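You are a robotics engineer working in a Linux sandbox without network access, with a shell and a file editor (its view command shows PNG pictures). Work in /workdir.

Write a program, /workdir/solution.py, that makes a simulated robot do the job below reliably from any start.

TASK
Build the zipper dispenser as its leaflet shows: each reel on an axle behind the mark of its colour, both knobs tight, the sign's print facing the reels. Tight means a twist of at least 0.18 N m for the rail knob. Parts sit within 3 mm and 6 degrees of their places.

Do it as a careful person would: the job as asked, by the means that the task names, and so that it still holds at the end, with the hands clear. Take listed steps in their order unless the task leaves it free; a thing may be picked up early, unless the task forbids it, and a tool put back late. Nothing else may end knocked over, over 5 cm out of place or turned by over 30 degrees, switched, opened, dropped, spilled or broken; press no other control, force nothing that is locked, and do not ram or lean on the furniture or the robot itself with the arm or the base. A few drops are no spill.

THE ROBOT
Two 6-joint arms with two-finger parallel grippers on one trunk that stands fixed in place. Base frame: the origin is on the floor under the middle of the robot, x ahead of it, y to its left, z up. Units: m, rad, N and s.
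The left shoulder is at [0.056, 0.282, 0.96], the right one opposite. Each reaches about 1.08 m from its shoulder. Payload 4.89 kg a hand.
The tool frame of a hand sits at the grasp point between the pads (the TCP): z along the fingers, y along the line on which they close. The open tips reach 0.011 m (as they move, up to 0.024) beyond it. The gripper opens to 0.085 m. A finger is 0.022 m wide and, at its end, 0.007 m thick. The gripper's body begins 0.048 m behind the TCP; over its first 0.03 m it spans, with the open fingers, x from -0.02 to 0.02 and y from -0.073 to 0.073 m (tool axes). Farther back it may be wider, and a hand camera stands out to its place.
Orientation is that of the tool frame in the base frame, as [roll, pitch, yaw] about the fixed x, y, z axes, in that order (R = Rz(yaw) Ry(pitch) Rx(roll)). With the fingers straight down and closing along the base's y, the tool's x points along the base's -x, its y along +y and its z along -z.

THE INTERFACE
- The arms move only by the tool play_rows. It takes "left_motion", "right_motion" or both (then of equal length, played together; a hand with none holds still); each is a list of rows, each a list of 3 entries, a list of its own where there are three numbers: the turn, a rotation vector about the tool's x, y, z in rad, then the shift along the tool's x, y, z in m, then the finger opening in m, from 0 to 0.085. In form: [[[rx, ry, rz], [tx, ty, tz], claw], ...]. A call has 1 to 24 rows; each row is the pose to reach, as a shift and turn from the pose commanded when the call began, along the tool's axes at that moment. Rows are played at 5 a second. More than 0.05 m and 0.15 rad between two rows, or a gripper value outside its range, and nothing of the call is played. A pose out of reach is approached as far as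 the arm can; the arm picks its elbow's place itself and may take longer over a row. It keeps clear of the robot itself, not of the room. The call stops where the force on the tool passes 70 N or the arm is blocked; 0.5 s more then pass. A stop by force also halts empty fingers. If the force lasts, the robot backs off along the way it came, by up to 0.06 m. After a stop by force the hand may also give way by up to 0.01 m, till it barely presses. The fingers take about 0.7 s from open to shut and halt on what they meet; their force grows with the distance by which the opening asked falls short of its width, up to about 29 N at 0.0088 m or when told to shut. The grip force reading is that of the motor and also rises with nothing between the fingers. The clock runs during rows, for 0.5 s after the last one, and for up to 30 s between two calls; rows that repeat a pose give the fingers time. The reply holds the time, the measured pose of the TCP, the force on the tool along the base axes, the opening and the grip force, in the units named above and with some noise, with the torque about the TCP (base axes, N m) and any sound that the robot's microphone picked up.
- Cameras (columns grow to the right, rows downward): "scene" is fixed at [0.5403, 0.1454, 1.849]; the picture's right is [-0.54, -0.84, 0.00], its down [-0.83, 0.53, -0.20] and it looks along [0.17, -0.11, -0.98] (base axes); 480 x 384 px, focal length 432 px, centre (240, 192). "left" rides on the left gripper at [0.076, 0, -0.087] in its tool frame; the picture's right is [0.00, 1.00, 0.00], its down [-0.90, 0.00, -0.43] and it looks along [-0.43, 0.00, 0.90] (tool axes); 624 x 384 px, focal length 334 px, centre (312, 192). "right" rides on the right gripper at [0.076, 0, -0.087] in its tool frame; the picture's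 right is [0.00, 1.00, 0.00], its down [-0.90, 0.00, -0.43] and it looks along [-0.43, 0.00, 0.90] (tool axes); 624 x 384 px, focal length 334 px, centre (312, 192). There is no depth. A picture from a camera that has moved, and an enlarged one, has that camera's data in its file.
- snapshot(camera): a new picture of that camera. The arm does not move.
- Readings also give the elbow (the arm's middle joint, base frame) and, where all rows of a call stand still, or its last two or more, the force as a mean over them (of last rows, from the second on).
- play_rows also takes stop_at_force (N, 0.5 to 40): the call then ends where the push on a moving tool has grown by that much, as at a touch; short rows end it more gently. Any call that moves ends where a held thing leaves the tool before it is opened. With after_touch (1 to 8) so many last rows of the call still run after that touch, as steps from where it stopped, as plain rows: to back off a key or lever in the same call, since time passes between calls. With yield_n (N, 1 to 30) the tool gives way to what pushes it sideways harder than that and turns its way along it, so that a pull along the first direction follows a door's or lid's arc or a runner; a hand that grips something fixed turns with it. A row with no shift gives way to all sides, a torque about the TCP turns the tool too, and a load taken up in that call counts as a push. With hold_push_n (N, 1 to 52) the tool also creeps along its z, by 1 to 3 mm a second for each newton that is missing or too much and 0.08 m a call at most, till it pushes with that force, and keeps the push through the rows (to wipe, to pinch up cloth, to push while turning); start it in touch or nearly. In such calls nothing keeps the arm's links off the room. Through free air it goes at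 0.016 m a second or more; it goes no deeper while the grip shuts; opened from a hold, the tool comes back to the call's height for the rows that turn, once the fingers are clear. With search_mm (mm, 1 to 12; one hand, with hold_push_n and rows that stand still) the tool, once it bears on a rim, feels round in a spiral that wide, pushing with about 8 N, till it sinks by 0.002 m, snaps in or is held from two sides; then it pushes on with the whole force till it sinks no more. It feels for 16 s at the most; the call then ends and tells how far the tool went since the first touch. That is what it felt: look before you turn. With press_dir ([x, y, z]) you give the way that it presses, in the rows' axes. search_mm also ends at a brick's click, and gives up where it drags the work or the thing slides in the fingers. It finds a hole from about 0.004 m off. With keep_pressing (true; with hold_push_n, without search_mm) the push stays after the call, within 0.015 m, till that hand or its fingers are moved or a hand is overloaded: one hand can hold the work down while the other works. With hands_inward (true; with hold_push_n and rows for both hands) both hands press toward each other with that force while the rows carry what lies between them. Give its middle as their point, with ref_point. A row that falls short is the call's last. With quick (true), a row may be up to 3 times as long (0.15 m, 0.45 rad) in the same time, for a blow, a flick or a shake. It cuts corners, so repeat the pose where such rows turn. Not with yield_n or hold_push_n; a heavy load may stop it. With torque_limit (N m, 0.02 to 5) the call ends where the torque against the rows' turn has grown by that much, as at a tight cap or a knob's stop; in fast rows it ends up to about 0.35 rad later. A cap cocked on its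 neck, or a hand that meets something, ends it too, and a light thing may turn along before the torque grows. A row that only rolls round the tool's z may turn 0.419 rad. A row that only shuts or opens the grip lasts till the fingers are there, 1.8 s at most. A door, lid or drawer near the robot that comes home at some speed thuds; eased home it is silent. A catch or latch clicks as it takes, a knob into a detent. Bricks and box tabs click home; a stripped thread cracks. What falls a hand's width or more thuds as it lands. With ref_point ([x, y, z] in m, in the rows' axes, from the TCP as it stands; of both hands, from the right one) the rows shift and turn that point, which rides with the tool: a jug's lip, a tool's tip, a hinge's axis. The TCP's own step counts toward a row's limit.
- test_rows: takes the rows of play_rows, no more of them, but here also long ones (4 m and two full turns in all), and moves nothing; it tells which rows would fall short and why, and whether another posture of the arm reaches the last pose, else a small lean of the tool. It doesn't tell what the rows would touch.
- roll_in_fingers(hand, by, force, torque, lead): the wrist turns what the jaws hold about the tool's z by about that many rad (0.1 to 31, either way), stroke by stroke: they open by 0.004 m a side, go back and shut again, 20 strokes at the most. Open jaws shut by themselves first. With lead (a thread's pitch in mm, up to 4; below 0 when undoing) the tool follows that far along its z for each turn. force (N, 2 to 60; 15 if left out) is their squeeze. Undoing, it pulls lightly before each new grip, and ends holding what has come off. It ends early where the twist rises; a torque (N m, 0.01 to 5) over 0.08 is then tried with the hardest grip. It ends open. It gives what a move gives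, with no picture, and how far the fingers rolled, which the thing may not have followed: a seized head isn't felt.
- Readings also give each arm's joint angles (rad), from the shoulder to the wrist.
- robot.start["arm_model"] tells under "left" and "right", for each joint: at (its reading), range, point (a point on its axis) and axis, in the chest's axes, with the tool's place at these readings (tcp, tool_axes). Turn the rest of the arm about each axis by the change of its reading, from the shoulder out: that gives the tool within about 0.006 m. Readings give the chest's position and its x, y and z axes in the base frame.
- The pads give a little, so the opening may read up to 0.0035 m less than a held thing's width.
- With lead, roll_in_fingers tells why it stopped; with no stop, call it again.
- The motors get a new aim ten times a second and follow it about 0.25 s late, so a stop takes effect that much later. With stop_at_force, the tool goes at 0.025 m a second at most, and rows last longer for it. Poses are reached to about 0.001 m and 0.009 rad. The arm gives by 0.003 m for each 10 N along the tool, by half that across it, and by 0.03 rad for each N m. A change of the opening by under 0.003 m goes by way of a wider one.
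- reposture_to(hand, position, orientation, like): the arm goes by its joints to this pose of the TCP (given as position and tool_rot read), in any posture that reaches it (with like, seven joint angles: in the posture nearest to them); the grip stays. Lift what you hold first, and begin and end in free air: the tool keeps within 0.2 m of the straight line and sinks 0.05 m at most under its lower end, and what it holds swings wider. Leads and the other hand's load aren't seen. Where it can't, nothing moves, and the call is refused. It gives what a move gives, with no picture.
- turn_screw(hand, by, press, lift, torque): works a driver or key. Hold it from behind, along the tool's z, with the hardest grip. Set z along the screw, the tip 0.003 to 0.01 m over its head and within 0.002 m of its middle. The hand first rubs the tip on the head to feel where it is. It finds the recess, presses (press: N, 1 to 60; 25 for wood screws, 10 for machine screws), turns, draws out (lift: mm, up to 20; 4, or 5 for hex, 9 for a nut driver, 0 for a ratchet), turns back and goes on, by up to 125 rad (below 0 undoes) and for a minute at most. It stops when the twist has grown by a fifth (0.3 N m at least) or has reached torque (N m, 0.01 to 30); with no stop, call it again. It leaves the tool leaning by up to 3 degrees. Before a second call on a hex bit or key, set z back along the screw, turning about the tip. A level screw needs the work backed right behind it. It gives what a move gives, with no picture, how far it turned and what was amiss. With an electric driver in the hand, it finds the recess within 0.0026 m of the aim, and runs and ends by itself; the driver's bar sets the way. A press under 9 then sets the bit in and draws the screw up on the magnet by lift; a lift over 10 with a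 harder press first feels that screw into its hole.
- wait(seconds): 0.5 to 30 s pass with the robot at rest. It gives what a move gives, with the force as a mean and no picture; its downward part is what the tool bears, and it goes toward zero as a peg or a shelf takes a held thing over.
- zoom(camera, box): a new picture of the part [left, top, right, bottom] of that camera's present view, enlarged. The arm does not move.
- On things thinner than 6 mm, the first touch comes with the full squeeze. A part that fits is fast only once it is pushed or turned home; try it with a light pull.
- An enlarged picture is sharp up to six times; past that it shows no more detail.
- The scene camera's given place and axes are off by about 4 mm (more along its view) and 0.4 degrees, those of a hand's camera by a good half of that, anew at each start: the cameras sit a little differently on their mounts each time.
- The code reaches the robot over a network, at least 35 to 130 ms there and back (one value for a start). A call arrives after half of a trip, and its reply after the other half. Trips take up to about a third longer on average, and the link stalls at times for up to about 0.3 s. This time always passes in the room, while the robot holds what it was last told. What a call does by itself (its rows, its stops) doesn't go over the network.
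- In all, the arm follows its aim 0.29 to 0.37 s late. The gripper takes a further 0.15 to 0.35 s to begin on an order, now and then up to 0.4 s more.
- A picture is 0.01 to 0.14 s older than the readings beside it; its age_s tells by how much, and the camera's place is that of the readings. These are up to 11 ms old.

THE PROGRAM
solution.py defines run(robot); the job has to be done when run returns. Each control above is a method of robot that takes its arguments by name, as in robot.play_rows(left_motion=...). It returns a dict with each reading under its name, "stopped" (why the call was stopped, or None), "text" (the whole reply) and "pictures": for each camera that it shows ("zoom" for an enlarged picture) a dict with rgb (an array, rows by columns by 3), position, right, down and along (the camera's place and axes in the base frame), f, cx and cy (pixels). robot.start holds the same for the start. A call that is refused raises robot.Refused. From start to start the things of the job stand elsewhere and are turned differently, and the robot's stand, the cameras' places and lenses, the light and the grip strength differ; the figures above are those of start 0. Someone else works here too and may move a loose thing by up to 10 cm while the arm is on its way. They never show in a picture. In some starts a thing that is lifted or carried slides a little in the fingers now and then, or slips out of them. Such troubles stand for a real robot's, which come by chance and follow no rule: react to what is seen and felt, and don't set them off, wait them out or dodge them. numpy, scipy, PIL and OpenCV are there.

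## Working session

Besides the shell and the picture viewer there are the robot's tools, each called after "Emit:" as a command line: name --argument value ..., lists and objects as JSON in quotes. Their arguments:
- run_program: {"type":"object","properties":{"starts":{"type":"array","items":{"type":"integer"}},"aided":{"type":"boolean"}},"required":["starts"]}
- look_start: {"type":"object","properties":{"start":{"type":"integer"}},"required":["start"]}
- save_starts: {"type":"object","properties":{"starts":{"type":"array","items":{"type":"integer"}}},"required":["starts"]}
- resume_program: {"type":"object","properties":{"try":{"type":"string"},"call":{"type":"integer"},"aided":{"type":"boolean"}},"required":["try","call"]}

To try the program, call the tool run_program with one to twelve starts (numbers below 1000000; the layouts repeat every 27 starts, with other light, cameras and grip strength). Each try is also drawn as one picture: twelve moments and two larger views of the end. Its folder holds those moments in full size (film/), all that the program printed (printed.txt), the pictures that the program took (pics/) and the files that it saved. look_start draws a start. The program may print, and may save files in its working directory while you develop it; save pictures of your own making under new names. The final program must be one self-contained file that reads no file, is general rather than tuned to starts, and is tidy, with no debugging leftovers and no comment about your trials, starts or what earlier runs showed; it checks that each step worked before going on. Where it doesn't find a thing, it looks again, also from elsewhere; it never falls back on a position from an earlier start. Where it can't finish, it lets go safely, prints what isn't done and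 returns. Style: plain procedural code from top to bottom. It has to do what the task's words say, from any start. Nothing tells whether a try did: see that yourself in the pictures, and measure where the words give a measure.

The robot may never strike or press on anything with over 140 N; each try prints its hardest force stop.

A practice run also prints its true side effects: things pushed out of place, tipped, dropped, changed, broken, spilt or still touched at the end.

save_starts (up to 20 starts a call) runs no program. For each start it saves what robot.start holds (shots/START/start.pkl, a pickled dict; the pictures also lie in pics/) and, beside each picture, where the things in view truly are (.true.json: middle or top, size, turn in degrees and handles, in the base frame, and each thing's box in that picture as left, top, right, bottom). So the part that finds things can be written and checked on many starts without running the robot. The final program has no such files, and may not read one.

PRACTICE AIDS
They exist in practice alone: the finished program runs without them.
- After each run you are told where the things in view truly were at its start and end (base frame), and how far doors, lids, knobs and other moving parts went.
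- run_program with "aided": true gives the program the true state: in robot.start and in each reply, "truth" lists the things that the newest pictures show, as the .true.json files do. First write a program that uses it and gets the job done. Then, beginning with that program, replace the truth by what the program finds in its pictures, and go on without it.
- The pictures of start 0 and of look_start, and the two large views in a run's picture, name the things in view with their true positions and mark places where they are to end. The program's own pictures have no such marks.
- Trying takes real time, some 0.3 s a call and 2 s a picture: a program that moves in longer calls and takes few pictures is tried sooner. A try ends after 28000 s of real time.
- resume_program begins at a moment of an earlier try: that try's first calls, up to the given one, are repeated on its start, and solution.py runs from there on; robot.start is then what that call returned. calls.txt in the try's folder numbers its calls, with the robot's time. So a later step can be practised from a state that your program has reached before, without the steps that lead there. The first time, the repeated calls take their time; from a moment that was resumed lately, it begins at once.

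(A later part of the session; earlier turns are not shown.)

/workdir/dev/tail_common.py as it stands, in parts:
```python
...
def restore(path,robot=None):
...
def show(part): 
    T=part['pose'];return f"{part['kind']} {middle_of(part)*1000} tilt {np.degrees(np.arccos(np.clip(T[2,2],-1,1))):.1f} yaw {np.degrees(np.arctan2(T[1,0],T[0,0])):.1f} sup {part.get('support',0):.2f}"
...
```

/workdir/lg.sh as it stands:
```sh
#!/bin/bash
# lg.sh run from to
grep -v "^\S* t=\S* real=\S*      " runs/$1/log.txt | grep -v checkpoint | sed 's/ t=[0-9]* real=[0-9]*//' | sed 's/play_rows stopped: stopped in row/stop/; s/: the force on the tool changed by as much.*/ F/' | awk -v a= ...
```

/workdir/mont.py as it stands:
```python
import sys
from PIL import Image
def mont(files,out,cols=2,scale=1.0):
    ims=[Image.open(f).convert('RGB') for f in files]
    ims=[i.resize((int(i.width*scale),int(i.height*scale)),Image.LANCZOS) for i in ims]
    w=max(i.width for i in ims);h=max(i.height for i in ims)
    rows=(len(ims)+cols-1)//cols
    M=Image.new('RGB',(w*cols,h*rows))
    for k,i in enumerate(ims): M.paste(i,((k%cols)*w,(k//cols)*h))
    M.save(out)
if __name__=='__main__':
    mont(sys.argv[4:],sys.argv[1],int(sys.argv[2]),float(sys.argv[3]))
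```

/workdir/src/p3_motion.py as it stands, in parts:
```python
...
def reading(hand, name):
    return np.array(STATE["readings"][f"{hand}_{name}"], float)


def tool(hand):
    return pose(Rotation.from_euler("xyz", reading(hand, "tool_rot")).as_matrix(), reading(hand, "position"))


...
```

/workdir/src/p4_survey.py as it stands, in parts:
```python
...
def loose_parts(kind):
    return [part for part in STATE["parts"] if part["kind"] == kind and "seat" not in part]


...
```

View /tmp/a.png

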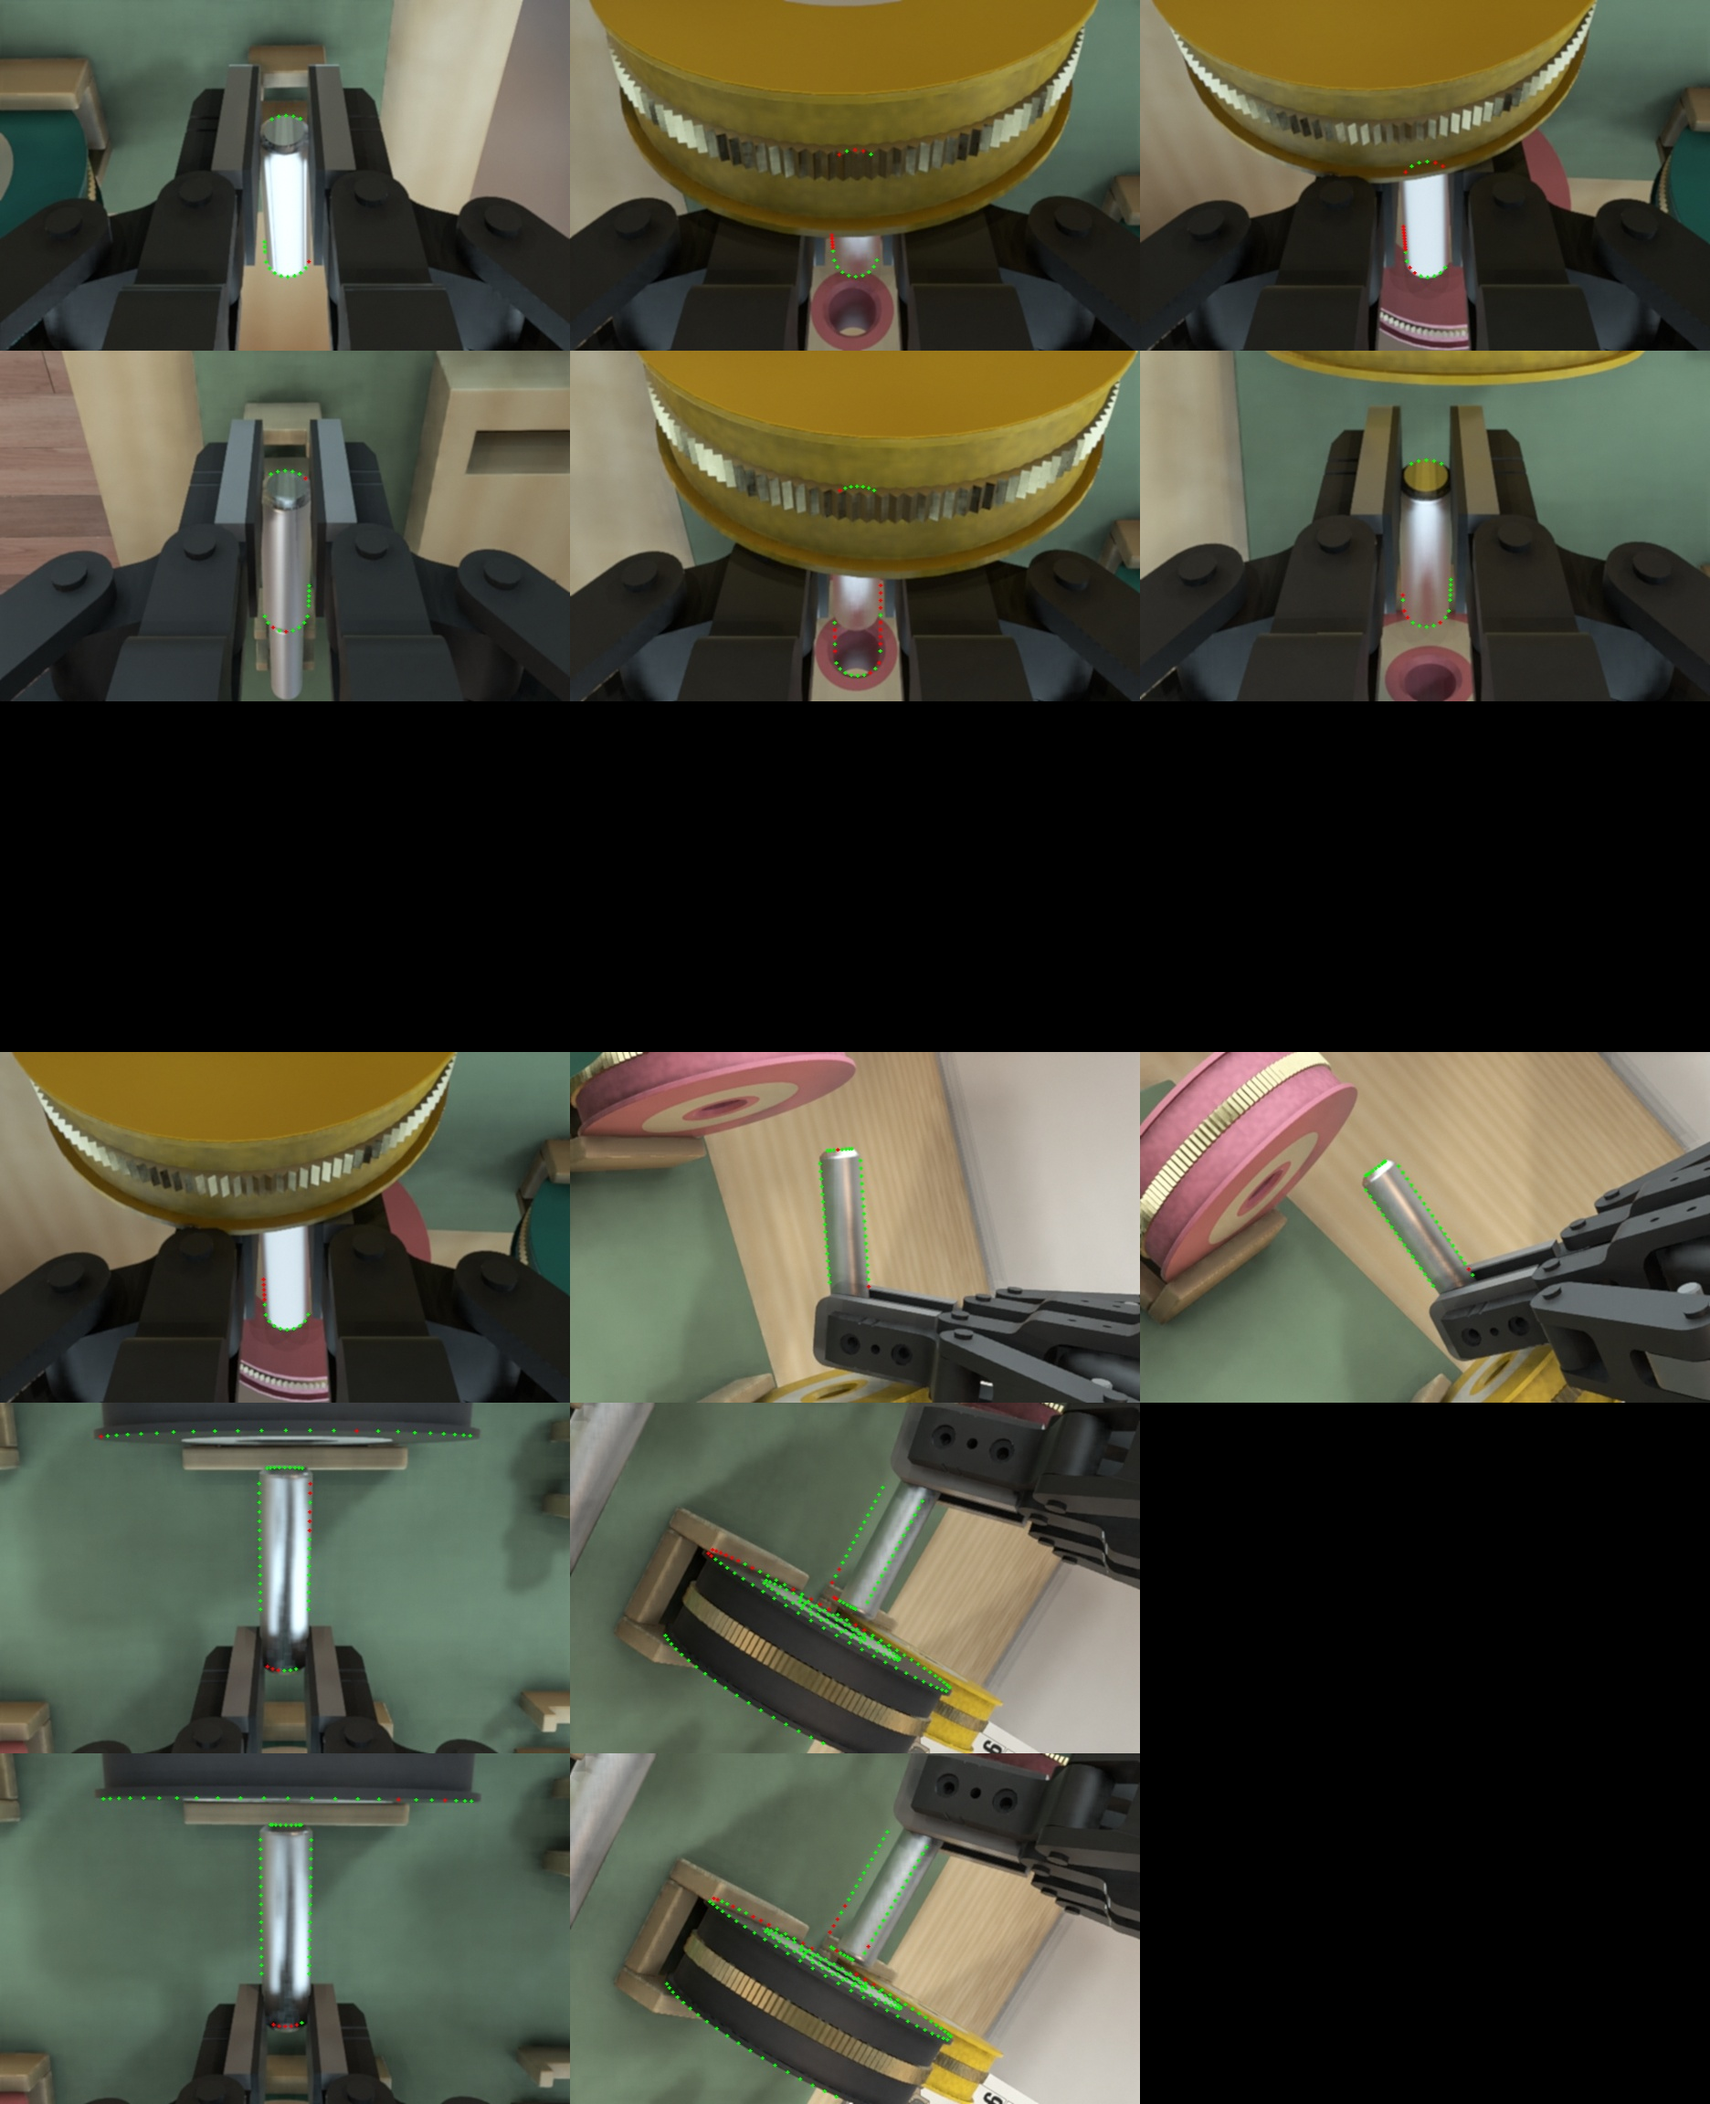

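```bash
cd /workdir && ./lg.sh 018_start4 1035 1070 | grep -v is_seated; grep -A14 "survey" runs/018_start4/log.txt | tail -16 | cut -c1-130; ./lg.sh 018_start2 544 653;  ./lg.sh 018_start0 377 466
```

```text
[1040]  refit follow_base base sup 0.97 moved [-0.6  0.5 -0.2] [ 0.  0. -0.]
[1040] survey 73 cpu 81
[1040] ===== fit_reel ((-42, 28, 0),)
[1044] inspect True reel [862.3 317.2 791.7] tilt 90.1 yaw 0.0 sup 0.84 cpu 0.7
[1049] inspect True axle [652.4 307.4 766.9] tilt 90.1 yaw -0.0 sup 0.90 cpu 0.7
[1049]   plan_move cost 1.04 cpu 0
[1049] plan left cost 1.04 w 12  z pick [  0.   17.5 -98.5] z place [ -0.   17.6 -98.4] tcp in part [  0.  -15.8  30.8] to [862.3 317.2 791.7] skew 0
[1052]  refit take_hold axle sup 0.82 moved [0.2 0.4 0. ] [-0.  0. -0.]
[1055]  picked, width 11.5 force [-0.4  0.   0.7]
[1057]  fingers check_grip axle sup 0.81 w 11.5 moved [-0.6 -0.1  0.8] [-0.   3.6  0.3] off square 3.5 cpu 0
[1059]  fingers check_grip axle sup 0.80 w 11.5 moved [ 0.2 -0.1 -1.4] [-0.  -1.8  0.1] off square 1.8 cpu 0
[1065]  fingers line_up axle sup 0.79 w 11.5 moved [-0.1  0.4  0.1] [-0.  -2.2  0. ] off square 0.7 l 0.70 [-0.1 -2.  -0. ] r 0.80 [ 1.  -0.2  1.5] cpu 0
[1069]   push left 0.9 [ 0.5 -0.9  0.2] [ 0. 30. 20.]
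--
[1040 t=2230 real=3259] survey 73 cpu 81
[1040 t=2230 real=3259]      base [802.4 -27.1 759.8] tilt 0.0 yaw -0.0 sup 0.00 lik 0.00
[1040 t=2230 real=3259]      upright [813.4  84.9 792.8] tilt 0.0 yaw -0.0 sup 0.80 lik 0.88
[1040 t=2230 real=3259]      upright [813.4  28.9 792.8] tilt 0.0 yaw 180.0 sup 0.86 lik 0.85
[1040 t=2230 real=3259]      upright [813.4 -27.1 792.8] tilt 0.0 yaw 180.0 sup 0.79 lik 0.91
[1040 t=2230 real=3259]      upright [813.4 -83.1 792.8] tilt 0.0 yaw 180.0 sup 0.81 lik 0.82
[1040 t=2230 real=3259]      upright [ 813.4 -139.1  792.8] tilt 0.0 yaw -0.0 sup 0.90 lik 0.80
[1040 t=2230 real=3259]      rail [737.4 -27.1 780.9] tilt 0.0 yaw 180.0 sup 0.82 lik 1.00
[1040 t=2230 real=3259]      knob [737.4 100.9 794.9] tilt 0.0 yaw -0.0 sup 0.74 lik 0.90
[1040 t=2230 real=3259]      knob [ 737.4 -155.1  794.9] tilt 0.0 yaw -0.0 sup 0.75 lik 0.91
[1040 t=2230 real=3259]      reel [813.5  56.9 820.8] tilt 90.0 yaw -5.4 sup 0.84 lik 0.93
[1040 t=2230 real=3259]      sign [ 901.1 -299.   827.5] tilt 2.3 yaw 0.1 sup 0.61 lik 0.94
[1040 t=2230 real=3259]      reel [744.3 317.4 789. ] tilt 89.9 yaw -0.4 sup 0.83 lik 0.91
[1040 t=2230 real=3259]      reel [862.2 317.3 793.2] tilt 89.8 yaw 0.0 sup 0.80 lik 0.92
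[1040 t=2230 real=3259]      reel [862.5 197.3 792.7] tilt 89.9 yaw 0.1 sup 0.72 lik 0.94
[544]  refit is_seated rail sup 0.88 moved [-0.3 -0.4 -0.9] [-0.4  1.1 -0.3] l 0.89 [-0.1  0.7 -0.1] r 0.76 [-0.3 -0.5  0.2]
[544] ===== fit_knob ((-65, 128, 0),)
[549] inspect True knob [654.4 251.2 758.2] tilt 0.0 yaw 0.0 sup 0.77 cpu 3.4
[549]   plan_move cost 0.43 cpu 0
[549] plan left cost 0.43 w 25  z pick [  -0.   -0. -100.] z place [  -0.    0. -100.] tcp in part [ 0.   0.  31.6] to [738.9 200.1 785.6] skew 0
[552]  refit take_hold knob sup 0.70 moved [0.2 0.8 0.1] [ 0. -0.  0.]
[555]  picked, width 26.0 force [-0.1  0.4  0.9]
[557]  fingers check_grip knob sup 0.66 w 26.0 moved [-1.3 -0.3  0.5] [ 0. -0. -0.] off square 0.1 cpu 1
[559]  fingers check_grip knob sup 0.75 w 26.0 moved [-0.2 -0.1  0.4] [-0. -0.  0.] off square 0.1 cpu 0
[567]  fingers line_up knob sup 0.66 w 26.0 moved [ 0.2  0.  -0.5] [0.1 3.8 0. ] off square 3.9 l 0.81 [-0.6  0.1 -0.3] r 0.77 [-0.   0.7  0.7] r 0.56 [ 1.5 -0.9  1.6] cpu 2
[570]     stop 9 (left hand) F
[570]   push left 8.1 [-0.3  0.4  0.9] [ 10. -50. -20.]
[574]  fingers check_grip knob sup 0.71 w 26.0 moved [-0.  -0.1  0.2] [-0. -0.  0.] off square 3.9 cpu 0
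[582]  fingers line_up knob sup 0.51 w 26.0 moved [ 6.5  0.4 -0.2] [ 0.  0. -0.] off square 3.9 l 0.70 [ 2.7 -1.4 -0.4] r 0.79 [ 3.5 -0.5  0.9] r 0.61 [-1.6 -1.4 -1.5] cpu 2
[585]     stop 12 (left hand) F
[585]   push left 7.2 [-0.5 -0.4  0.7] [  0.   0. -10.]
[586]     stop 3 (left hand): it sank and bears again, or is held from two sides; the commanded pose is now th
[588]   let go left
[588] plan left cost 0.35 w 25  z pick [  -0.    0. -100.] z place [  -0.    0. -100.] tcp in part [ 0.   0.  28.6] to [738.9 200.1 788.7] skew 0
[593]  refit take_hold knob sup 0.57 moved [-2.   1.9 -0.7] [-0.  0. -0.]
[596]  picked, width 25.9 force [ 0.6 -1.9 -0.2]
[599]     roll_in_fingers stopped: the twist at the wrist rose to the torque asked for
[601]   let go left
[602]  refit is_seated knob sup 0.77 moved [-1.5  0.5  0.7] [-0. -0.  0.] l 0.74 [ 2.  -1.6  1.6]
[602] ===== fit_knob ((-65, -128, 0),)
[608] inspect True knob [ 704.1 -258.2  757.6] tilt 0.0 yaw 0.0 sup 0.81 cpu 3.0
[608]   plan_move cost 0.59 cpu 0
[608] plan right cost 0.59 w 25  z pick [   0.    0. -100.] z place [  -0.    0. -100.] tcp in part [-0.  -0.  34.6] to [738.  -55.9 785.5] skew 0
[611]  refit take_hold knob sup 0.65 moved [-0.2  0.3  0.6] [-0.  0.  0.]
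[614]  picked, width 25.9 force [ 0.1 -0.5 -0.3]
[616]  fingers check_grip knob sup 0.69 w 25.9 moved [-0.1  0.2 -0.9] [-0.  0.  0.] off square 0.2 cpu 0
[618]  fingers check_grip knob sup 0.67 w 25.9 moved [-0.7  0.2  1.7] [-0. -0.  0.] off square 0.2 cpu 1
[626]  fingers line_up knob sup 0.64 w 25.9 moved [ 2.7  0.1 -3.8] [-0.  0. -0.] off square 0.2 r 0.52 [ 2.2 -1.1 -0.3] l 0.70 [ 0.6 -0.5  1. ] l 0.08 [0. 0. 0.] cpu 2
[629]     stop 11 (right hand) F
[629]   push left 7.4 [ 1.3  0.9 -1.5] [  0. -20.  20.]
[630]     stop 3 (right hand): it sank and bears again, or is held from two sides; the commanded pose is now t
[633]   let go right
[633] plan right cost 0.35 w 25  z pick [  -0.    0. -100.] z place [  -0.    0. -100.] tcp in part [-0.  -0.  28.6] to [738.  -55.9 793.1] skew 0
[638]  refit take_hold knob sup 0.61 moved [-1.6  2.5 -0.6] [ 0. -0.  0.]
[641]  picked, width 26.1 force [-0.2 -0.7 -0.2]
[644]     roll_in_fingers stopped: the twist at the wrist rose to the torque asked for
[646]   let go right
[647]  refit is_seated knob sup 0.64 moved [-2.5  2.6 -1.4] [0. 0. 0.] r 0.49 [ 0.  -0.5 -0.5]
[653]  refit is_seated knob sup 0.69 moved [ 0.1  0.5 -2.2] [ 0.  0. -0.] r 0.75 [ 2.7 -2.4 -1. ] r 0.44 [0. 0. 0.] r 0.31 [0. 0. 0.]
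[653] ===== fit_reel ((-42, 84, 0),)
[377]  refit is_seated rail sup 0.78 moved [ 0.5  0.3 -0.3] [-0.2  1.   0.1] l 0.85 [ 0.2  1.7 -0.1] r 0.90 [ 2.1  1.5 -0.1]
[377] ===== fit_knob ((-65, 128, 0),)
[382] inspect True knob [653.9 251.8 758.1] tilt 0.0 yaw 0.0 sup 0.77 cpu 2.7
[382]   plan_move cost 0.43 cpu 0
[382] plan left cost 0.43 w 25  z pick [  -0.    0. -100.] z place [  -0.1    0.  -100. ] tcp in part [ 0.   0.  31.6] to [737.6 200.2 785.2] skew 0
[385]  refit take_hold knob sup 0.64 moved [-0.   0.6  0.1] [-0. -0.  0.]
[388]  picked, width 25.9 force [ 0.3 -1.  -0.3]
[390]  fingers check_grip knob sup 0.74 w 25.9 moved [-0.7  0.2  0.5] [-0. -0. -0.] off square 0.1 cpu 0
[392]  fingers check_grip knob sup 0.75 w 25.9 moved [-0.   0.1 -0.1] [0. 0. 0.] off square 0.1 cpu 0
[400]  fingers line_up knob sup 0.78 w 25.9 moved [ 0.3  0.3 -1.4] [-0.1  3.2 -0.1] off square 3.2 l 0.77 [ 1.   1.5 -0.2] r 0.77 [1.6 1.3 1.5] r 0.52 [1.7 0.2 2.9] cpu 2
[403]     stop 9 (left hand) F
[403]   push left 9.4 [ 0.1 -1.   0.5] [-20.  20.   0.]
[404]     stop 3 (left hand): it sank and bears again, or is held from two sides; the commanded pose is now th
[406]   let go left
[406] plan left cost 0.35 w 25  z pick [  -0.1    0.  -100. ] z place [  -0.1    0.  -100. ] tcp in part [ 0.   0.  28.6] to [737.6 200.2 790.9] skew 0
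[411]  refit take_hold knob sup 0.69 moved [-1.4 -1.5 -0.8] [-0. -0. -0.]
[414]  picked, width 25.8 force [-0.5  0.9  0.7]
[417]     roll_in_fingers stopped: the twist at the wrist rose to the torque asked for
[419]   let go left
[420]  refit is_seated knob sup 0.73 moved [-1.6  1.   1.1] [ 0. -0.  0.] l 0.79 [0.7 1.3 0.7]
[420] ===== fit_knob ((-65, -128, 0),)
[426] inspect True knob [ 715.6 -272.4  758.2] tilt 0.0 yaw 0.0 sup 0.71 cpu 3.0
[426]   plan_move cost 0.42 cpu 0
[426] plan right cost 0.42 w 25  z pick [   0.   -0. -100.] z place [  -0.1    0.  -100. ] tcp in part [-0.  -0.  31.6] to [737.4 -55.8 785.1] skew 0
[430]  refit take_hold knob sup 0.65 moved [-0.1  1.  -0.2] [-0. -0. -0.]
[433]  picked, width 26.0 force [-0.3 -0.1  0.3]
[435]  fingers check_grip knob sup 0.70 w 26.0 moved [-1.4  0.4  2.1] [-0. -0.  0.] off square 0.2 cpu 0
[437]  fingers check_grip knob sup 0.66 w 26.0 moved [ 0.5  0.4 -0.7] [-0.  0.  0.] off square 0.2 cpu 1
[447]  fingers line_up knob sup 0.62 w 26.0 moved [-0.2  0.3  0.7] [-0. -0.  0.] off square 0.2 r 0.69 [ 1.8  0.4 -0.1] l 0.17 [0. 0. 0.] l 0.55 [0.6 0.6 0.3] cpu 2
[450]     stop 11 (right hand) F
[450]   push left 6.5 [-0.3  0.   0.6] [  0.  10. -20.]
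[451]     stop 3 (right hand): it sank and bears again, or is held from two sides; the commanded pose is now t
[453]   let go right
[453] plan right cost 0.35 w 25  z pick [  -0.1    0.  -100. ] z place [  -0.1    0.  -100. ] tcp in part [-0.  -0.  28.6] to [737.4 -55.8 787.6] skew 0
[457]  refit take_hold knob sup 0.68 moved [-0.4 -0.2  0. ] [-0. -0. -0.]
[460]  picked, width 26.0 force [-1.3 -3.   0.6]
[463]     roll_in_fingers stopped: the twist at the wrist rose to the torque asked for
[465]   let go right
[466]  refit is_seated knob sup 0.68 moved [ 0.2  0.3 -1.5] [ 0.  0. -0.] r 0.77 [2.7 0.5 0.1]
[466] ===== fit_reel ((-42, 84, 0),)
```

```bash
cd /workdir && grep "^\[1040" runs/018_start4/log.txt | grep -E "axle" | cut -c1-130; sed -n 876,885p runs/018_start4/calls.txt; R=runs/018_start4; python3 - <<'E'
exec(open('/workdir/dev/vt.py').read())
restore('/workdir/runs/018_start4/ck_883_clear_hands.pkl')
print(tool('left')[:3,3],reading('left','grip_width'),[show(p) for p in loose_parts('axle')])
E
ls $R | grep map; python3 mont.py /tmp/a.png 3 0.9 $R/o0878*.jpg $R/map648.png $R/map1040.png
```

```text
[1040 t=2230 real=3259]      axle [ 647.5 -242.3  765.7] tilt 88.4 yaw -0.5 sup 0.69 lik 0.83
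[1040 t=2230 real=3259]      axle [ 647.6 -332.3  764.3] tilt 90.7 yaw 0.3 sup 0.67 lik 0.86
[1040 t=2230 real=3259]      axle [652.9 307.6 765.9] tilt 91.8 yaw -0.4 sup 0.65 lik 0.87
[1040 t=2230 real=3259]      ? axle [749.  177.6 765.2] tilt 90.3 yaw 90.2 sup 0.61 lik 0.72
[1040 t=2230 real=3259]      ? axle [748.9 217.1 764.6] tilt 90.9 yaw 91.5 sup 0.59 lik 0.76
876 1999.5 s play_rows
877 2003.8 s play_rows
878 2003.9 s zoom
879 2005.1 s play_rows
880 2009.1 s play_rows
881 2010.8 s play_rows
882 2012.6 s play_rows
883 2014.9 s play_rows
884 2019.2 s play_rows
885 2021.2 s play_rows
[ 0.6 -0.2  0.8] 0.0249 ['axle [ 647.5 -242.7  767.4] tilt 90.1 yaw 0.0 sup 0.79', 'axle [ 647.3 -332.4  765.9] tilt 89.8 yaw -0.0 sup 0.68', 'axle [652.8 307.6 766.1] tilt 92.2 yaw -0.4 sup 0.63']
map1040.png
map176.png
map476.png
map648.png
```

View /tmp/a.png

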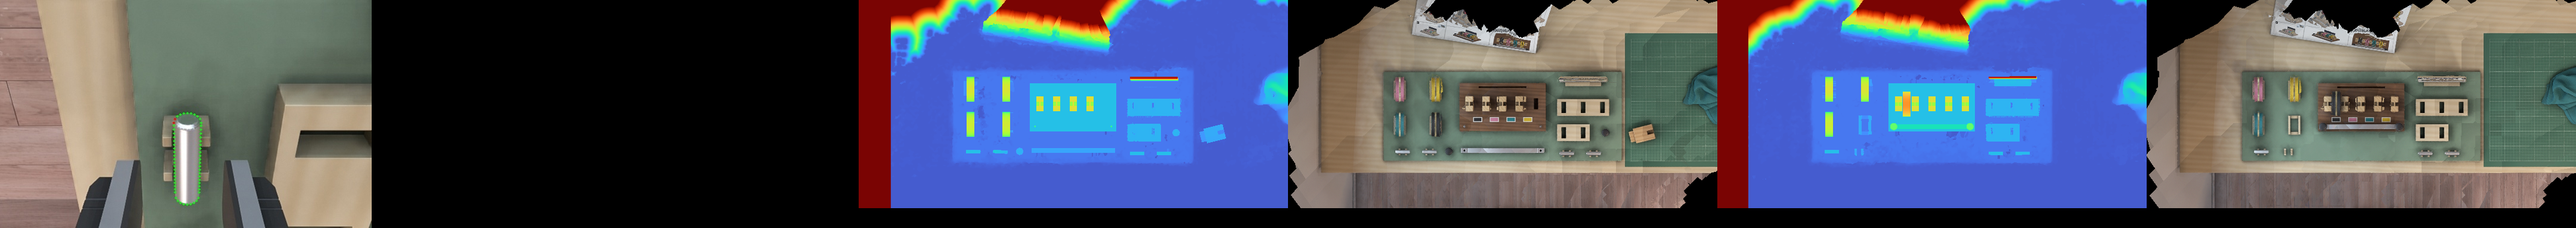

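```bash
cd /workdir && python3 mont.py /tmp/a.png 1 1 runs/018_start3/o0725_inspect_sign.jpg runs/018_start0/o0753_inspect_sign.jpg runs/018_start3/o0881_inspect_sign.jpg; grep -h " sign \[" runs/018_start*/log.txt | grep lik | grep -v "?" | cut -c1-120
```

```text
[167 t=255 real=434]      sign [ 893.4 -197.6  827.2] tilt 3.4 yaw -0.1 sup 0.85 lik 0.96
[978 t=2208 real=3368]      sign [ 896.  -196.1  826.7] tilt 6.0 yaw -0.0 sup 0.81 lik 1.00
[1142 t=2491 real=3814]      sign [ 896.  -196.2  826.9] tilt 6.0 yaw -0.0 sup 0.83 lik 0.99
[1379 t=2965 real=4549]      sign [ 896.  -197.3  827. ] tilt 6.0 yaw -0.0 sup 0.82 lik 0.99
[1549 t=3249 real=5014]      sign [ 896.  -197.3  827.4] tilt 6.0 yaw -0.0 sup 0.82 lik 0.99
[1722 t=3540 real=5440]      sign [ 896.2 -197.3  827.4] tilt 6.0 yaw -0.1 sup 0.80 lik 0.96
[163 t=267 real=462]      sign [ 943.3 -297.5  827.7] tilt 3.2 yaw -0.1 sup 0.70 lik 1.00
[663 t=1633 real=2608]      sign [ 946.3 -296.9  827.3] tilt 5.8 yaw -0.1 sup 0.73 lik 0.98
[1335 t=2949 real=4485]      sign [1076.5  226.1  822.7] tilt 31.7 yaw 177.3 sup 0.52 lik 0.47
[167 t=270 real=470]      sign [ 893.6 -197.4  829.6] tilt 3.2 yaw -0.1 sup 0.81 lik 1.00
[432 t=782 real=1290]      sign [ 896.7 -197.5  829.4] tilt 5.7 yaw -0.1 sup 0.81 lik 0.94
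[915 t=2167 real=3269]      sign [ 896.7 -197.8  829. ] tilt 5.8 yaw -0.1 sup 0.79 lik 0.98
[1275 t=2923 real=4242]      sign [ 896.8 -197.3  829.2] tilt 5.8 yaw -0.1 sup 0.83 lik 0.95
[167 t=272 real=462]      sign [ 893.7 -197.7  827.6] tilt 3.0 yaw -0.1 sup 0.83 lik 1.00
[877 t=2136 real=3011]      sign [ 896.3 -197.9  826.8] tilt 5.7 yaw -0.1 sup 0.80 lik 0.99
[176 t=259 real=457]      sign [ 893.7 -297.6  828.6] tilt 3.1 yaw 0.0 sup 0.83 lik 0.99
[476 t=848 real=1330]      sign [ 895.4 -297.5  827.8] tilt 4.9 yaw 0.0 sup 0.80 lik 0.90
[648 t=1136 real=1843]      sign [ 897.1 -298.9  827.2] tilt 3.9 yaw 0.0 sup 0.60 lik 0.91
[1040 t=2230 real=3259]      sign [ 901.1 -299.   827.5] tilt 2.3 yaw 0.1 sup 0.61 lik 0.94
[167 t=255 real=493]      sign [ 893.6 -197.3  828. ] tilt 3.2 yaw -0.1 sup 0.80 lik 1.00
[637 t=1542 real=2551]      sign [ 896.3 -197.3  828.1] tilt 5.8 yaw -0.1 sup 0.83 lik 0.98
[885 t=1982 real=3086]      sign [ 896.2 -197.6  827.7] tilt 5.8 yaw -0.0 sup 0.86 lik 0.93
[1067 t=2297 real=3553]      sign [ 896.3 -197.4  827.8] tilt 5.8 yaw -0.1 sup 0.85 lik 0.92
[1515 t=3164 real=4831]      sign [870.9  72.  830.8] tilt 0.1 yaw -0.9 sup 0.80 lik 0.92
[1666 t=3412 real=5172]      sign [875.4  71.5 830.8] tilt 0.1 yaw -1.5 sup 0.80 lik 0.92
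```

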